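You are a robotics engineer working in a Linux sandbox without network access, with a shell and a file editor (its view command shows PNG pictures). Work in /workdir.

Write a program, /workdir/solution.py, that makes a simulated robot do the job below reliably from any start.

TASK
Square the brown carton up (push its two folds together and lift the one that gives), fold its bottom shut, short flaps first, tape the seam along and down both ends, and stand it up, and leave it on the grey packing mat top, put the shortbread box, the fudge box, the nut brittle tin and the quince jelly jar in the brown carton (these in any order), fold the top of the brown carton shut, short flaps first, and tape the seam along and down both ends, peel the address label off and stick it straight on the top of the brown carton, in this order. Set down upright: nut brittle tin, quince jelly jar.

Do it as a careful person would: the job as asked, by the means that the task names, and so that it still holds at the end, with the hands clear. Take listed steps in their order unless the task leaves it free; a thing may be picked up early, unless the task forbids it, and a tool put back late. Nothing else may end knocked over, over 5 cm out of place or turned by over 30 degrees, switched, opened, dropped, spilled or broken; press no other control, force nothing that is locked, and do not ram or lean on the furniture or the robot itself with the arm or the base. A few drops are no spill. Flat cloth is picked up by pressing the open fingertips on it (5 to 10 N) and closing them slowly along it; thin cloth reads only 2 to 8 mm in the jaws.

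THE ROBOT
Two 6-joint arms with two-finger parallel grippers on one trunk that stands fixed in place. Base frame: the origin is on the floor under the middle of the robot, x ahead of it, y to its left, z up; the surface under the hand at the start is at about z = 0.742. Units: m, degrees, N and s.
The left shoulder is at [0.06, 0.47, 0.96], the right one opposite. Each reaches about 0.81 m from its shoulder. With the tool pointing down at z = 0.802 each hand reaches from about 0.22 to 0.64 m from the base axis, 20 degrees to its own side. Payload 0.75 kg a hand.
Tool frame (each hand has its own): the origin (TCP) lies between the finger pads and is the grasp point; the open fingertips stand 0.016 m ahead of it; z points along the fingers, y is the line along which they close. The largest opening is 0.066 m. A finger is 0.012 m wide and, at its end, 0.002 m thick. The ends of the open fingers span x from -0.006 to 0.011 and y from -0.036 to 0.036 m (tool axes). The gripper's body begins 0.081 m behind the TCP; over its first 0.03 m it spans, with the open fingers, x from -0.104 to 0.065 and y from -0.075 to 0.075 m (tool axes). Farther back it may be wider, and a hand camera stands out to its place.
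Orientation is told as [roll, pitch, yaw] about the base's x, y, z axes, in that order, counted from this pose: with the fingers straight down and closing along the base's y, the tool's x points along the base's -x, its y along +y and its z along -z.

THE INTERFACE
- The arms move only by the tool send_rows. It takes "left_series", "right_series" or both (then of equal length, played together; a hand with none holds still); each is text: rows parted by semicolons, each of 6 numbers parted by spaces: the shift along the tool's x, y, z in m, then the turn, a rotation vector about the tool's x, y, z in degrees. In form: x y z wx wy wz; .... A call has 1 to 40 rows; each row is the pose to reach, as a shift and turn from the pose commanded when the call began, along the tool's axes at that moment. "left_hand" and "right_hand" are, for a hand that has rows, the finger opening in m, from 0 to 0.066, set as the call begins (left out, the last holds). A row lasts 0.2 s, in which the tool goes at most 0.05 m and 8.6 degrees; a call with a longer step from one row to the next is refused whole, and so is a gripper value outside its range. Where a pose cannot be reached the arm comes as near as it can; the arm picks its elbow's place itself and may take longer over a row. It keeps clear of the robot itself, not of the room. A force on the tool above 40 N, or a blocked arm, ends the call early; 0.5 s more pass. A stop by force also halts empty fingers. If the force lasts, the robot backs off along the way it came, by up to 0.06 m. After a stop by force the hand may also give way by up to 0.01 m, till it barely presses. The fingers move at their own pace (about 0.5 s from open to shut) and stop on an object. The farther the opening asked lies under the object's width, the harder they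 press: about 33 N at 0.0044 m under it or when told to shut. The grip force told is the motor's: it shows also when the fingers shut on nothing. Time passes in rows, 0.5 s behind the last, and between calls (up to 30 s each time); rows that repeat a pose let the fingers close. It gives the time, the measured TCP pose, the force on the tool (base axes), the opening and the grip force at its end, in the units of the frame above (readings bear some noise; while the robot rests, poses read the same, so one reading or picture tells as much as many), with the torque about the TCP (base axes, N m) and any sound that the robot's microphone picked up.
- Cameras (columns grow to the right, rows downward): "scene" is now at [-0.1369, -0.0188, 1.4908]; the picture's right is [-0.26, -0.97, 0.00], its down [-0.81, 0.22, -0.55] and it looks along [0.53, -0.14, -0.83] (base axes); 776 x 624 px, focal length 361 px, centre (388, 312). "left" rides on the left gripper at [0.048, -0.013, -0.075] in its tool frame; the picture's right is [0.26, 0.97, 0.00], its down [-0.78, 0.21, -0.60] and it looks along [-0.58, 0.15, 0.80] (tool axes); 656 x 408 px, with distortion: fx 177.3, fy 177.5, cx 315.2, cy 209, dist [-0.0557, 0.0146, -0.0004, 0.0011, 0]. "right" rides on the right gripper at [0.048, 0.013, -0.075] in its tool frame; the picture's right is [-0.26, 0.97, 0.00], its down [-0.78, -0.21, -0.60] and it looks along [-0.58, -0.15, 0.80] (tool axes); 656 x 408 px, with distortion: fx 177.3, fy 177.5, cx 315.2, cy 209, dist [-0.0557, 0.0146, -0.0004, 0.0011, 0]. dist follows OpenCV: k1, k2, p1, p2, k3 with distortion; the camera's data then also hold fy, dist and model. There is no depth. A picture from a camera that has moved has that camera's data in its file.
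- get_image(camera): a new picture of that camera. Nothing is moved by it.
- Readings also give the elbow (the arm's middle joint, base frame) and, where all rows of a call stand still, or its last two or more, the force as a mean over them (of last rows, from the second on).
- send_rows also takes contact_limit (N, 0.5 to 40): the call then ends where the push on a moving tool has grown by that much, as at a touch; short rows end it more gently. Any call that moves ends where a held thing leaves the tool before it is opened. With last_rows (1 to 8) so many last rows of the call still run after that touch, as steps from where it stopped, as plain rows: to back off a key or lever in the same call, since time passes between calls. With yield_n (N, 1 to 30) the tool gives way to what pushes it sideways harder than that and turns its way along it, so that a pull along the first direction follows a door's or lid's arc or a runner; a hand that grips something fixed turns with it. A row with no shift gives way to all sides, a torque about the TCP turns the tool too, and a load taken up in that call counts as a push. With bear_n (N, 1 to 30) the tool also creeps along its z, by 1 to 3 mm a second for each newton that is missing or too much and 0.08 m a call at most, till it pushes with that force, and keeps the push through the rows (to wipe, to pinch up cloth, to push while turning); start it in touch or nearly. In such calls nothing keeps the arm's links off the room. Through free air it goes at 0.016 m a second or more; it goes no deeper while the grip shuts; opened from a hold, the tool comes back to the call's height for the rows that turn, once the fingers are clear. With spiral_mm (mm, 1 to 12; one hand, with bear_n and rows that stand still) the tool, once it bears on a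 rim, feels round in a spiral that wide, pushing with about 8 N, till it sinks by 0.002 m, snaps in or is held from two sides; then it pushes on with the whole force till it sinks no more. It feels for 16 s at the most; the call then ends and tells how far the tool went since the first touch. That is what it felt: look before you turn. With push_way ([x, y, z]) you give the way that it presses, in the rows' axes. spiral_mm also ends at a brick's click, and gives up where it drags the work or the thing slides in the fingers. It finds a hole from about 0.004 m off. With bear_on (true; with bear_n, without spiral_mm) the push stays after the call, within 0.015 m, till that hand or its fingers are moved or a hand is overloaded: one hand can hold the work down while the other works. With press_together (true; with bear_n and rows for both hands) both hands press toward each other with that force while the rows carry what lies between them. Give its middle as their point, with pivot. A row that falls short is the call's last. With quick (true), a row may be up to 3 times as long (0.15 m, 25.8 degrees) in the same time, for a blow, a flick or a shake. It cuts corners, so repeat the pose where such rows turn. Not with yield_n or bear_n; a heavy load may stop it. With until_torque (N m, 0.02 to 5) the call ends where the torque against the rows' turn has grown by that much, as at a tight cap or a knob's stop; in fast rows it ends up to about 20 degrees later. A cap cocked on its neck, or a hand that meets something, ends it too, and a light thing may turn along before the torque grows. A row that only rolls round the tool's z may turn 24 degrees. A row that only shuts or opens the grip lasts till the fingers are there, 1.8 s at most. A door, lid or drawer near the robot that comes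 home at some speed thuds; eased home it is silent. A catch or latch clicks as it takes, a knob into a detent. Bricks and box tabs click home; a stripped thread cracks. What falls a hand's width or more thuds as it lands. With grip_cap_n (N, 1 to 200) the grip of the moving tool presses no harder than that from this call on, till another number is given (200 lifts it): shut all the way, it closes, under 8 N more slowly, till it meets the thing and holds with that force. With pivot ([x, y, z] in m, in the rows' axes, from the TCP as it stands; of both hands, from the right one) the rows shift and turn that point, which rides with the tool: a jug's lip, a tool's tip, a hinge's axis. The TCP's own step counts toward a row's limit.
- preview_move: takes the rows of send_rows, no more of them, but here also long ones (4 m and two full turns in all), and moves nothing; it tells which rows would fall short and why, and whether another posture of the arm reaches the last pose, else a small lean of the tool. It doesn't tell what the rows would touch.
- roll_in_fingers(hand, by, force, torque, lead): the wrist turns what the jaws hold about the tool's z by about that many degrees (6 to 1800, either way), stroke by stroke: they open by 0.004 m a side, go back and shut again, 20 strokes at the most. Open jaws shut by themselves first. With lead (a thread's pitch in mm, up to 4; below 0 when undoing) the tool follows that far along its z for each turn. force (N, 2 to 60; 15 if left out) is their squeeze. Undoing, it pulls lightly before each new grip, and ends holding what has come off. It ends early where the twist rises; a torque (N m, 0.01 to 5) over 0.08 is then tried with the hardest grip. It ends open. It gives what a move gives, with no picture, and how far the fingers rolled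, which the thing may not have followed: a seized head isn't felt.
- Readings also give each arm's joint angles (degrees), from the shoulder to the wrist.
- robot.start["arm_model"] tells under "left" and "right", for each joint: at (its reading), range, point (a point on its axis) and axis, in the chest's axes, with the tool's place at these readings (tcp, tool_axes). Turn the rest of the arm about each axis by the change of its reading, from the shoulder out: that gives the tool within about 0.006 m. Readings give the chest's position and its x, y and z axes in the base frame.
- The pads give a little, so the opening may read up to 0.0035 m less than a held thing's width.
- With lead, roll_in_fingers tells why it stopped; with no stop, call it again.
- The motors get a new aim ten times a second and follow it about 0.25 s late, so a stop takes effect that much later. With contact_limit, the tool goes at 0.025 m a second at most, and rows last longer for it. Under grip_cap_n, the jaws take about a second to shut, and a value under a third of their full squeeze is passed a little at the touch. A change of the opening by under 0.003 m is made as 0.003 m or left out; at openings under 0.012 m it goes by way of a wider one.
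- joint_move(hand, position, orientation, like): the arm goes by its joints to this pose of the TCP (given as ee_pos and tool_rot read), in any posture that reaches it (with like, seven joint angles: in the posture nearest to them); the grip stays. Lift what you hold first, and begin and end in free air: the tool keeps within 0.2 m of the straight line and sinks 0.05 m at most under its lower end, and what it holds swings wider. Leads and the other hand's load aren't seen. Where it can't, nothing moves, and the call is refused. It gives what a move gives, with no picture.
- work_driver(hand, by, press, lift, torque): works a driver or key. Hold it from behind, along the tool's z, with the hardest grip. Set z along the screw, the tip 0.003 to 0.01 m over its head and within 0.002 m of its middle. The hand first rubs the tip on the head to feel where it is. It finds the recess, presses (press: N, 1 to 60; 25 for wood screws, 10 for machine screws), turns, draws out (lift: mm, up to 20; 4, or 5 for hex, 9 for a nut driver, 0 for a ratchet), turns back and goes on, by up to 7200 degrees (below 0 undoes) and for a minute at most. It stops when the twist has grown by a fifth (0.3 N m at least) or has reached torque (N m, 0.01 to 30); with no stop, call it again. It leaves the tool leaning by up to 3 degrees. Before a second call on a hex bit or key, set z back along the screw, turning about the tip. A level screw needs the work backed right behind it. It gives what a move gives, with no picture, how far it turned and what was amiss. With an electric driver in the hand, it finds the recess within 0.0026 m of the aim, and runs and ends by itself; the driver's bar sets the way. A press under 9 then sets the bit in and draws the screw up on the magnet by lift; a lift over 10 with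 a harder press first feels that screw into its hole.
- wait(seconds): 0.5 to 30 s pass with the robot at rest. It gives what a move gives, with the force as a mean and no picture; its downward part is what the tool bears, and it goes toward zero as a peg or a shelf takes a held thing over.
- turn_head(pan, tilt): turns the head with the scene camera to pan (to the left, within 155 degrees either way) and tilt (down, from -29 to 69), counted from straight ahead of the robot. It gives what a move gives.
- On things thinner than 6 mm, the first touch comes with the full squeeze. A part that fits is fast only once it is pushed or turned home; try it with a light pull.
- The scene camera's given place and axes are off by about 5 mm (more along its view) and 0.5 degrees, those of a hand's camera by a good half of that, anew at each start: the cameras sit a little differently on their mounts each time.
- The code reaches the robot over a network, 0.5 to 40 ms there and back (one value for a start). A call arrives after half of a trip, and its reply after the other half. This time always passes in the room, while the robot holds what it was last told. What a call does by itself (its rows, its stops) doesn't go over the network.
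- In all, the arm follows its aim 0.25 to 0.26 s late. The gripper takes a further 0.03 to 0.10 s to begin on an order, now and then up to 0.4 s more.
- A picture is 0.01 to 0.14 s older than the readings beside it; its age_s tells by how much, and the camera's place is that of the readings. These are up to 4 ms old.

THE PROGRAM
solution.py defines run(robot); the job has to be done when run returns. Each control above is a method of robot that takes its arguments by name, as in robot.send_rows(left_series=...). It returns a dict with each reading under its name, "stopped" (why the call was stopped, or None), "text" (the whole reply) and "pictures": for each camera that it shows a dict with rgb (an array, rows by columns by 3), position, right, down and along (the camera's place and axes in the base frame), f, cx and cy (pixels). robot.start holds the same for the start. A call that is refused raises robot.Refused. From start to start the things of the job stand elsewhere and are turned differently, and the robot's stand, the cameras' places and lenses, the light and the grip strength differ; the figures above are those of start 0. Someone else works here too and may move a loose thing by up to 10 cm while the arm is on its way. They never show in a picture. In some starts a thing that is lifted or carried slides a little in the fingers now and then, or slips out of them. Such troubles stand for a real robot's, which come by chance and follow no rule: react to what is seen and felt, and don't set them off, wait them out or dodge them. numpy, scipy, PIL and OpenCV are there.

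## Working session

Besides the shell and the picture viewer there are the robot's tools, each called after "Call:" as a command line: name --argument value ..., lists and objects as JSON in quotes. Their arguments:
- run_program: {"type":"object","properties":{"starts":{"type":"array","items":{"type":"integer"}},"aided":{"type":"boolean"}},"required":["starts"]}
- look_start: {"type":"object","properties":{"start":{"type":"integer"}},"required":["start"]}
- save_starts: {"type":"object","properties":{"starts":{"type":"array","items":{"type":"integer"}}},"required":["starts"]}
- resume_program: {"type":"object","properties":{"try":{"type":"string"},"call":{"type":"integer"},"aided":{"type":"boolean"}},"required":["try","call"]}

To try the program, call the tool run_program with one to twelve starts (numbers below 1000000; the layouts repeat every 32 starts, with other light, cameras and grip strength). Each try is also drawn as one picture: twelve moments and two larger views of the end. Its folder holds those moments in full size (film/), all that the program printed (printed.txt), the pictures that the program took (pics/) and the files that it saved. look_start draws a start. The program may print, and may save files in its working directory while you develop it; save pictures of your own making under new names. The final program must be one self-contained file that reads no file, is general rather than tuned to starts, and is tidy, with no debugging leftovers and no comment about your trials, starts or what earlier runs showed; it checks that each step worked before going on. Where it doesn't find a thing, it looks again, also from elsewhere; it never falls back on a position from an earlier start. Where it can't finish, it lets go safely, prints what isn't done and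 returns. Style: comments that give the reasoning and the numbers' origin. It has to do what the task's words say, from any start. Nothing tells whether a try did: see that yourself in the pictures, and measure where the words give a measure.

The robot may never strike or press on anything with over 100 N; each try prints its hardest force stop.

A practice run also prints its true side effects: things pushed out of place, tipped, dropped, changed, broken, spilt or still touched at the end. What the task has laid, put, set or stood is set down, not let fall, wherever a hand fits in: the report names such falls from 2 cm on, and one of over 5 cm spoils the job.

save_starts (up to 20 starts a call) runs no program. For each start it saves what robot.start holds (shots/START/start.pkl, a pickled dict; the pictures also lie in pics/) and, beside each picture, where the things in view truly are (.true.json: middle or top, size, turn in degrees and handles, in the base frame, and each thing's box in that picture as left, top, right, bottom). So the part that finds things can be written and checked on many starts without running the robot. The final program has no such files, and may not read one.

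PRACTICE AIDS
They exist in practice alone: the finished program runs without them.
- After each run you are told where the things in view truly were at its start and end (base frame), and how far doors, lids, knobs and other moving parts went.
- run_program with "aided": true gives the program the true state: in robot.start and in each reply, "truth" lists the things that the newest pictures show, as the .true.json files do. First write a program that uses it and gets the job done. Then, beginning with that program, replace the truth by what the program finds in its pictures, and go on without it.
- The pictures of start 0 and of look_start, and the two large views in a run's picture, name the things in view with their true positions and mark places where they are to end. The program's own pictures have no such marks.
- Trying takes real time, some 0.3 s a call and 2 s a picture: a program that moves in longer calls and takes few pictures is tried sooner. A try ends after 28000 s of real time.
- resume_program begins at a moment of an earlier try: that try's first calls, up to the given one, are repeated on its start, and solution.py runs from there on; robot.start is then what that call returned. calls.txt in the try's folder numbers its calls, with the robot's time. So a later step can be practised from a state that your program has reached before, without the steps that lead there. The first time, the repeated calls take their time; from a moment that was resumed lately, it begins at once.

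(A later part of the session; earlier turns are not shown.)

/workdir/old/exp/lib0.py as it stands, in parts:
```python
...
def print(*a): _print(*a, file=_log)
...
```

View /workdir/tmp/m.png

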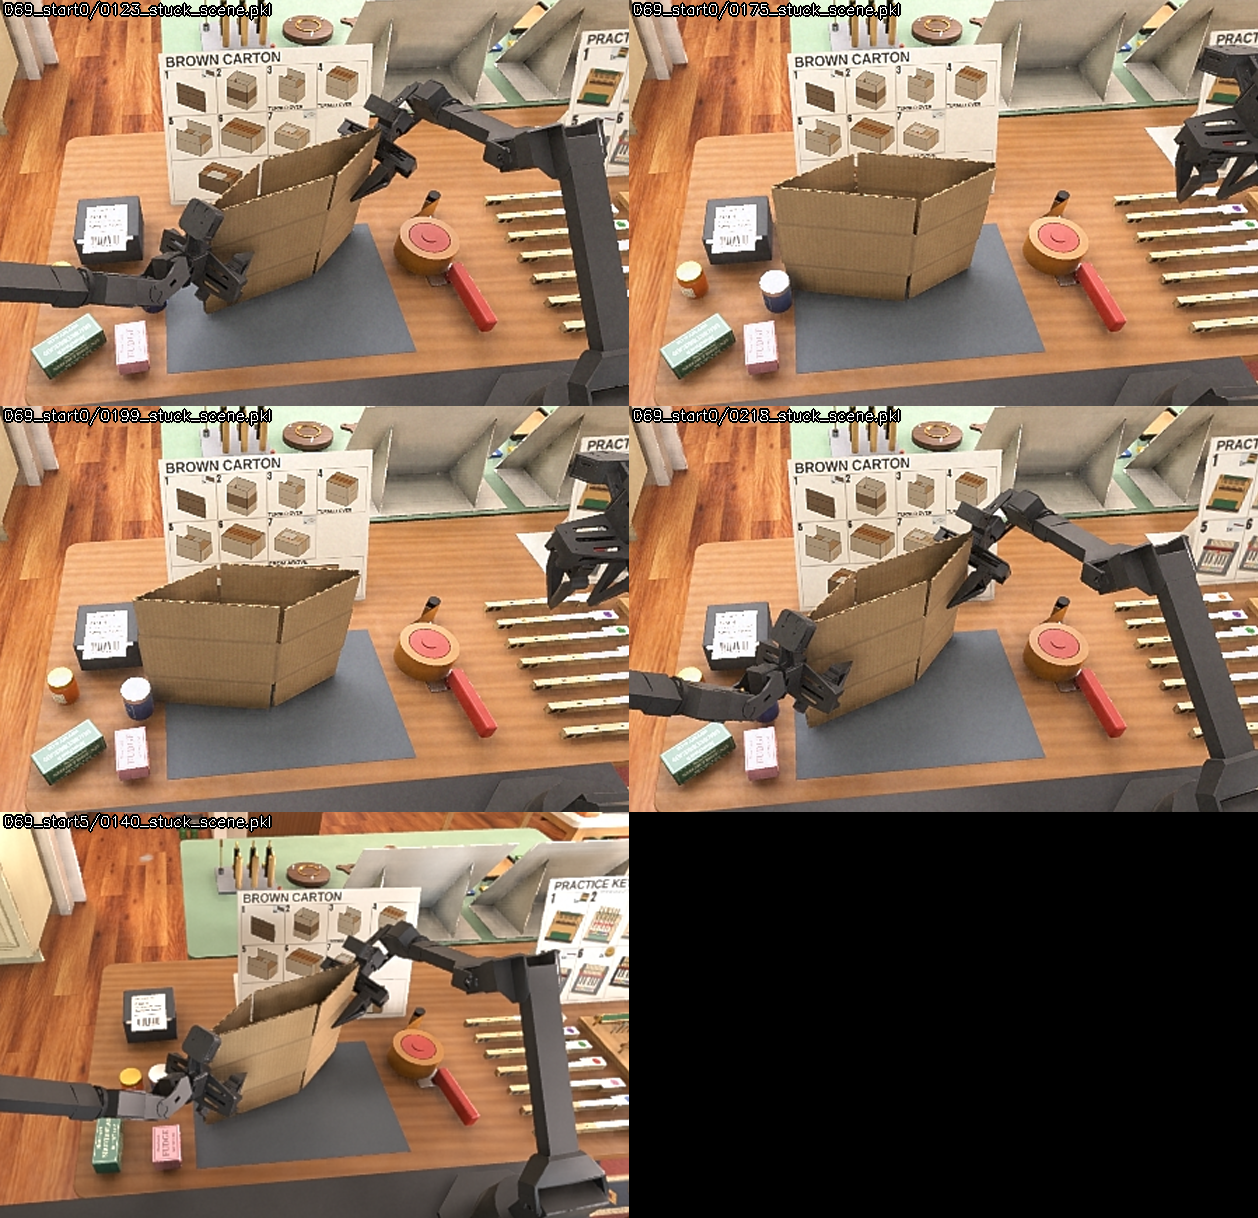

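```bash
cd /workdir && grep -n "^def " old/job1.py | tr '\n' ' '; python3 - <<'E'
import re
s=open('/workdir/old/job1.py').read()
for n in ('crease','fold_long_flaps'):
    m=re.search(r'^def %s\(.*?(?=^\n\n\S|\Z)'%n,s,re.S|re.M); print(m and m.group(0))
E
grep -h -E "hold_both_short|wedge" runs/060*/log.txt | head -5; ./lg 3 '#286 SEE' 60 | grep -v ' thing '
```

```text
8:def raised(pose, by): 12:def backed(pose, by): 16:def park(b, *hands): 21:def feel_mat(b, hand, point, R, tip): 30:def drag_flat(b, carton, target, obstacles): 53:def open_flat(b, carton, obstacles): 116:def turning(start, end, gap=0.008): 125:def flap_grip(carton, i, swing, side, offset, bend=0.0): 132:def carry_by_flap(b, carton, flaps, target, obstacles, offset=0.0, hand="right", lift=0.008): 154:def slide(b, carton, x, y, yaw, obstacles, flaps=range(4)): 172:def push_folds(b, carton, hold): 203:def side_of(carton, flaps, hand): 208:def on_flap(carton, i, angle, R, tip, out=0.0, push=False): 216:def flap_torque(i, bend): 221:def fold_short_flaps(b, carton, hold, over, obstacles=()): 248:def plan_long_fold(carton, hand, obstacles): 263:def fold_long_flaps(b, carton, hold=3, obstacles=()): 278:def fold_over_short_flaps(b, carton, obstacles): 307:def lid(carton): 312:def hold_shut(b, carton, obstacles): 329:def crease(b, hand, carton, i, hold=3): def crease(b, hand, carton, i, hold=3):
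    """Squeeze a half-folded short flap against the inside of its wall, so that it springs back to level."""
    hinge, along, out = carton.flap(i)[0], *carton.wall(i)[1:]

    def crease_a_flap(lean, side):
        R = tool(along * side * sin(lean) - EZ * cos(lean), out, along * side)
        point = hinge - 0.008 * out + along * side * (0.015 + 0.001 * lean)
        return [put(point + height * EZ, R, fingertip()) for height in (0.1, 0.045, 0.02, 0, -0.015, -0.03, -0.03)]

    option, q = choose(hand, crease_a_flap, product((10, 20, 28), (1, -1)), [carton.folded(150, 1, 3)], 8)
    route = crease_a_flap(*option)
    b.jump(hand, *route[0], like=q)
    b.move(hand, route[1], jaws=0.06); show(b, 'above')
    b.follow([{hand: pose} for pose in route[2:]], 0.02, step=0.008)
    for w in (0.04, 0.03, 0.02, 0.012, 0.0):
        b.grip(hand, w); show(b, 'w'); log(b.now[hand + '_finger_force'])
    b.wait(hold)
    b.relax(hand)
    b.grip(hand, 0.05); show(b, 'open')
    b.move(hand, route[0]); show(b, 'free')

def fold_long_flaps(b, carton, hold=3, obstacles=()):
    """Both hands fold a long flap each, face to face so that the carton stays put. They spring half back."""
    plan = {}
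    for hand in HANDS:
        plan[hand], q = plan_long_fold(carton, hand, obstacles)
        obstacles = [*obstacles, other_hand(*[pose[:2] for pose in plan[hand][-3:]])]
        b.jump(hand, *plan[hand][0], like=q)
    route = [dict(zip(HANDS, poses)) for poses in zip(plan["left"], plan["right"])]
    b.move_both(route[1:3], {hand: 0.0 for hand in HANDS}); show(b, 'beside')
    b.move_both(route[3:-2], step=0.008)
    b.wait(hold); show(b, 'held')
    b.move_both(route[-2:], step=0.02); show(b, 'free')
    return carton.folded(55, 0, 2)

r hold_both_short_flaps room 12 (18, 180) [ 39  17  86   8  61 153] 
#16 wedge c[ 0.445 -0.105  0.794] yaw153 zt180 sk89 f90,90,90,90,-56,73,-54,73 | l e[ 0 -1  1] F[-4  2  2] w0 r e[ 0  0 -1] F[0 0 4] w66
#17 wedge c[ 0.445 -0.105  0.794] yaw153 zt180 sk89 f90,90,90,90,-56,77,-54,79 | l e[ 0 -1  1] F[-3  2  3] w0 r e[0 0 2] F[-2 -2  8] w63
#18 wedge c[ 0.445 -0.105  0.794] yaw153 zt180 sk89 f90,90,90,90,-56,84,-54,86 | l e[ 1 -1  1] F[-3  3  4] w0 r e[0 0 3] F[-1 -2  8] w60
#19 wedge c[ 0.445 -0.105  0.794] yaw153 zt180 sk89 f90,90,90,90,-56,95,-54,96 | l e[ 1 -1  1] F[-4  3  1] w0 r e[ 0  0 -1] F[1 2 2] w60
== runs/069_start3
#286 SEE c[438 -154 867] yaw-19 zt0 sk89 f[4 71 11 21 0 0 0 0] shown .30 err[2 1 -1 0 0] f[4 -1 -1 -51]
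PLACE room 4 nr 0 c[438 -154 867] yaw-19 zt0 sk89 f[4 71 11 21 0 0 0 0]
l fold_a_long_flap room 17 [20, 55, 180] [40 35 52 46 59 119] 
r fold_a_long_flap room 27 [0, 55, 180] [6 -12 118 59 61 90] 
l hold_both_flaps room 10 [35, 42, 0] [64 42 42 -9 55 13] 
r hold_both_short_flaps room 4 [18, 180] [33 10 82 12 74 139] 
#290 SEE c[438 -154 867] yaw-19 zt0 sk89 f[4 71 11 21 0 0 0 0] shown .29 err[2 1 -1 1 -1] f[4 -1 3 -51]
#294 wedge c[440 -155 868] yaw-20 zt0 sk90 f[-3 95 9 93 -5 -0 -2 0] | l e[-0 -1 -0] F[-5 5 -1] w0 r e[1 6 13] F[2 -0 20] w58
#295 left c[441 -156 868] yaw-20 zt0 sk90 f[-3 95 61 93 -5 -0 -2 0] | l e[7 3 5] F[-4 8 7] w0 r e[1 5 13] F[0 -1 23] w59
#297 left c[438 -159 868] yaw-20 zt0 sk90 f[-1 90 88 90 -5 -0 -0 0] | l e[3 3 -0] F[1 -1 7] w0 r e[-1 2 3] F[2 -0 -3] w40
jump right 2 .025 .030
#301 right c[457 -105 868] yaw-20 zt0 sk90 f[2 90 90 90 -0 -0 -0 0] | l e[10 9 -8] F[1 1 5] w0 r e[0 -6 -8] F[1 -3 2] w0
#308 holding c[438 -95 868] yaw-9 zt0 sk90 f[-9 88 61 88 -1 -0 -0 0] | l e[-3 -3 10] F[5 -7 22] w62 r e[-2 -3 -9] F[-1 -1 3] w0
#311 SEE c[428 -109 867] yaw-19 zt0 sk92 f[89 90 90 90 0 0 0 0] shown .17 err[-9 -18 -1 -11 3] f[98 2 29 3]
r tape_the_seam room 20 [36] [12 41 58 -65 -61 84] 
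#314 recheck tape gun [513 -399 29] score .24 err[-1 -1 0]
#317 grip c[438 -93 868] yaw-7 zt0 sk89 f[-9 88 61 87 -2 -0 -0 0] | l e[-3 -1 8] F[2 1 20] w62 r e[0 -0 -1] F[2 0 7] w22
#328 st [-166 50 105 0 0] [-166 -3 34 105 2] [-163 -5 31 106 2] m.96 F[-5 -0 -4] 
#330 st [-138 -50 118 0 0] [-143 -1 -63 117 1] [-138 -3 -64 118 2] m.94 F[-2 -1 -2] 
#332 st [-126 -50 118 4 1] [-139 15 -71 112 -3] [-135 10 -73 113 -3] m.89 F[14 2 -9] 
#334 st [-126 -50 118 8 2] [-138 24 -72 107 -4] [-135 23 -74 107 -3] m.85 F[14 2 -8] 
#336 st [-126 -35 118 8 2] [-133 17 -56 107 -1] [-135 22 -60 106 -2] m.87 F[4 0 -8] 
#338 st [-126 -20 118 8 2] [-132 11 -38 108 0] [-133 19 -42 107 -1] m.86 F[5 0 -9] 
#340 st [-126 -5 118 8 2] [-135 16 -25 107 -1] [-134 18 -27 107 -1] m.84 F[4 -0 -10] 
#342 st [-130 4 116 0 0] [-141 18 -15 112 -4] [-135 14 -15 114 -3] m.90 F[-10 -2 -3] 
STOP 343 stopped in row 5 (right hand): the force on the tool passed its limit at 40 N (the readings are from after the
refused right [12. 37. 60. -92. -59. 104.] [-25. 10. 90. . -15. .] it found no way there; nothing moved
refused right [12. 37. 60. -92. -59. 104.] [-25. 10. 85. . 40. .] it found no way there; nothing moved
refused right [12. 37. 60. -92. -59. 104.] [-25. 10. 70. . 90. 80.] it found no way there; nothing moved
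refused right [12. 37. 60. -92. -59. 104.] [6. 18. 73. -3. 87. 156.] it found no way there; nothing moved
jump right 2 .030 .123
refused right [12. 37. 60. -92. -59. 104.] [9. 18. 63. -47. 14. 130.] it found no way there; nothing moved
jump right 2 .030 .123
refused right [12. 37. 60. -92. -59. 104.] [9. 3. 58. -47. 14. 130.] it found no way there; nothing moved
jump right 2 .030 .123
refused right [12. 37. 60. -92. -59. 104.] [9. -12. 53. -47. 14. 130.] it found no way there; nothing moved
STUCK 344 shut and tape the bottom the right arm finds no way to [.51 -.431 1.019]
refused right [12. 38. 60. -91. -59. 104.] [-2. -33. 117. -3. 85. -2.] it found no way there; nothing moved
jump right 2 .030 .111
refused right [12. 38. 60. -91. -59. 104.] [5. -7. 85. -47. 13. 51.] it found no way there; nothing moved
jump right 2 .030 .111
refused right [12. 38. 60. -91. -59. 104.] [5. -22. 80. -47. 13. 51.] it found no way there; nothing moved
jump right 2 .030 .111
refused right [12. 38. 60. -91. -59. 104.] [5. -37. 75. -47. 13. 51.] it found no way there; nothing moved
STUCK 349 shut and tape the bottom the right arm finds no way to [.28 -.48 1.08]
refused right [12. 38. 60. -91. -59. 104.] [-2. -33. 117. -3. 85. -2.] it found no way there; nothing moved
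jump right 2 .030 .113
refused right [12. 38. 60. -91. -59. 104.] [5. -7. 85. -47. 13. 51.] it found no way there; nothing moved
jump right 2 .030 .113
refused right [12. 38. 60. -91. -59. 104.] [5. -22. 80. -47. 13. 51.] it found no way there; nothing moved
jump right 2 .030 .113
refused right [12. 38. 60. -91. -59. 104.] [5. -37. 75. -47. 13. 51.] it found no way there; nothing moved
STUCK 350 shut and tape the bottom the right arm finds no way to [.28 -.48 1.08]
GAVE UP
```

```bash
cd /workdir && ./lg 1 'MARK 1' 60 | grep -v ' thing ' | head -40; ./lg 15 'MARK 2' 100 | grep -E 'pin|th30|th110|lift_|under' 
```

```text
== runs/069_start1
=== MARK 1 make room call 60 t 76 real 114
move left quince jelly jar [.3266 -.032 .74] [.3708 .1897 .74] -62.0332 [-42.04411470055061, 8, 0, 0]
#63 recheck quince jelly jar [325 -31 0] score .18 err[-0 2 0]
#64 above [325 -32 769] y73 t0 | l e[-1 0 -0] F[1 -1 3] w66
#66 grip [325 -32 769] y74 t0 | l e[-1 0 -2] F[-0 1 6] w47
#68 over [373 189 840] y94 t0 | l e[1 -0 0] F[-3 4 -2] w47
STOP 70 stopped in row 7 (left hand): the force on the tool changed by as much as was asked; the commanded pose now li
#70 down [373 189 769] y94 t0 | l e[0 0 0] F[1 -1 1] w47
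#72 free [373 189 769] y94 t0 | l e[-0 0 -6] F[0 -1 -3] w55
=== MARK 2 open the carton call 75 t 96 real 142
PLACE room 7 nr 36 c[480 -190 748] yaw-102 zt90 sk2 f[0 0 0 0 0 0 0 0]
r drag_the_carton room 25 [15, 0, 0] [26 24 92 1 50 -4] 
#77 SEE c[511 -241 748] yaw-96 zt90 sk2 f[0 0 0 0 0 0 0 0] shown .26 err[3 -0 -0 0 0] f[0 0 0 0]
#79 dragged c[490 -206 748] yaw-97 zt90 sk2 f[0 0 0 0 0 0 0 0] | r e[4 -7 5] F[1 -2 1] w66
#82 SEE c[494 -204 745] yaw-95 zt90 sk0 f[0 0 0 0 0 0 0 0] shown .27 err[6 0 -3 2 -2] f[-0 0 0 0]
PLACE room 8 nr 0 c[494 -204 745] yaw-95 zt90 sk0 f[0 0 0 0 0 0 0 0]
r lift_the_fold room 20 [55] [-6 4 131 -108 -36 -20] 
l pin_the_ledge room 8 [-20, 45] [73 50 62 -47 46 -15] 
#84 SEE c[492 -206 745] yaw-95 zt90 sk0 f[0 0 0 0 0 0 0 0] shown .23 err[4 -2 -3 2 -2] f[-0 0 0 0]
-.7 -.0 -.6 .2 -.7 .3 .1 .5 -.5 mat .7373 ledge .0045
#102 pin c[497 -208 748] yaw-102 zt90 sk2 f[-0 0 0 -1 0 0 0 0] | l e[1 -7 14] F[-5 9 12] w0
#103 SEE c[503 -210 745] yaw-101 zt90 sk0 f[0 0 0 0 0 0 0 0] shown .23 err[5 -2 -3 1 -2] f[0 0 0 1]
r lift_the_fold room 19 [55] [-5 2 134 -106 -34 -20] 
#110 under .7414 c[498 -208 748] yaw-102 zt90 sk2 f[-0 0 0 -1 0 0 0 0] | l e[2 -8 14] F[-2 5 10] w0 r e[5 -6 1] F[-5 -3 2] w60
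#111 th30 c[509 -187 776] yaw-99 zt90 sk24 f[0 0 0 -1 0 0 0 0] | l e[8 -4 14] F[-2 5 9] w0 r e[6 -11 1] F[-1 -4 -5] w60
#112 th110 c[527 -82 820] yaw-86 zt90 sk90 f[0 5 -1 -1 0 0 0 0] | l e[12 -2 14] F[0 3 8] w0 r e[8 5 32] F[-9 -5 26] w57
#119 SEE c[718 -221 797] yaw-124 zt90 sk44 f[0 0 0 0 0 0 0 0] shown .04 err[381 219 -128 -77 -52] f[0 0 0 0]
#120 SEE c[553 -49 802] yaw-179 zt90 sk50 f[0 0 0 0 0 0 0 0] shown .17 err[218 392 -122 36 -35] f[-1 -18 1 1]
=== MARK 3 stand it bottom up call 121 t 173 real 272
PLACE room -inf None
PLACE room -inf None
STUCK 121 stand it bottom up there is no place from which to go on with the carton
#123 SEE c[554 -48 802] yaw-179 zt90 sk50 f[0 0 0 0 0 0 0 0] shown .17 err[218 391 -123 36 -33] f[-1 -8 1 1]
PLACE room -inf None
PLACE room -inf None
STUCK 130 stand it bottom up there is no place from which to go on with the carton
#132 SEE c[552 -50 802] yaw-180 zt90 sk50 f[0 0 0 0 0 0 0 0] shown .19 err[206 382 -125 28 -29] f[-1 -9 1 1]
PLACE room -inf None
PLACE room -inf None
r lift_the_fold room 20 [55] [-14 1 136 -109 -39 -24] 
l pin_the_ledge room 3 [-30, 45] [73 52 56 -40 39 -31] <- obst0 pt[-.11 -.02 -.13] at 3/5
#137 pin c[495 -257 748] yaw-105 zt90 sk2 f[0 0 0 0 0 0 0 0] | l e[1 -5 13] F[-3 8 9] w0
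r lift_the_fold room 19 [55] [-14 -1 138 -107 -37 -24] 
#144 under .7431 c[497 -255 748] yaw-104 zt90 sk2 f[-0 0 0 0 0 0 0 0] | l e[3 -6 13] F[-2 5 7] w0 r e[5 -8 2] F[-3 -4 -1] w60
#145 th30 c[505 -228 775] yaw-102 zt90 sk23 f[0 0 0 0 0 0 0 0] | l e[8 -3 13] F[-1 5 6] w0 r e[4 -7 -0] F[0 -3 -5] w60
#146 th110 c[507 -229 757] yaw-100 zt90 sk9 f[-0 0 0 -4 0 0 0 0] | l e[9 -3 13] F[-1 4 8] w0 r e[0 1 2] F[-4 -2 2] w60
r lift_the_fold room 15 [55] [-11 -6 145 -101 -32 -24] 
l pin_the_ledge room 5 [-20, 45] [72 50 61 -42 38 -27] 
#184 pin c[490 -259 750] yaw-109 zt90 sk4 f[0 0 0 -0 0 0 0 0] | l e[0 -5 13] F[-3 6 8] w0
r lift_the_fold room 15 [55] [-12 -5 144 -102 -33 -24] 
#191 under .7430 c[492 -259 750] yaw-109 zt90 sk4 f[-0 0 0 -0 0 0 0 0] | l e[1 -6 13] F[-1 1 9] w0 r e[5 -5 1] F[-3 -2 2] w60
#192 th30 c[497 -246 781] yaw-108 zt92 sk27 f[1 0 0 -0 0 0 0 0] | l e[5 -4 13] F[-1 1 9] w0 r e[4 -11 1] F[0 -1 -2] w60
#193 th110 c[526 -161 817] yaw-108 zt90 sk107 f[0 0 0 -0 0 0 0 0] | l e[5 -4 13] F[-0 3 9] w0 r e[3 -2 3] F[-4 -3 4] w60
```

```bash
cd /workdir; ls; wc -l dev/*.py
```

```text
__pycache__
dev
fk
lg
mk
old
pics
runs
shots
solution.py
start0
tmp
   559 dev/base.py
   112 dev/carton.py
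   150 dev/dbg.py
    43 dev/dbgrun.py
    41 dev/fake.py
   122 dev/find.py
   175 dev/main.py
   211 dev/pack.py
   286 dev/see.py
   781 dev/steps.py
   210 dev/thing.py
  2690 total
```

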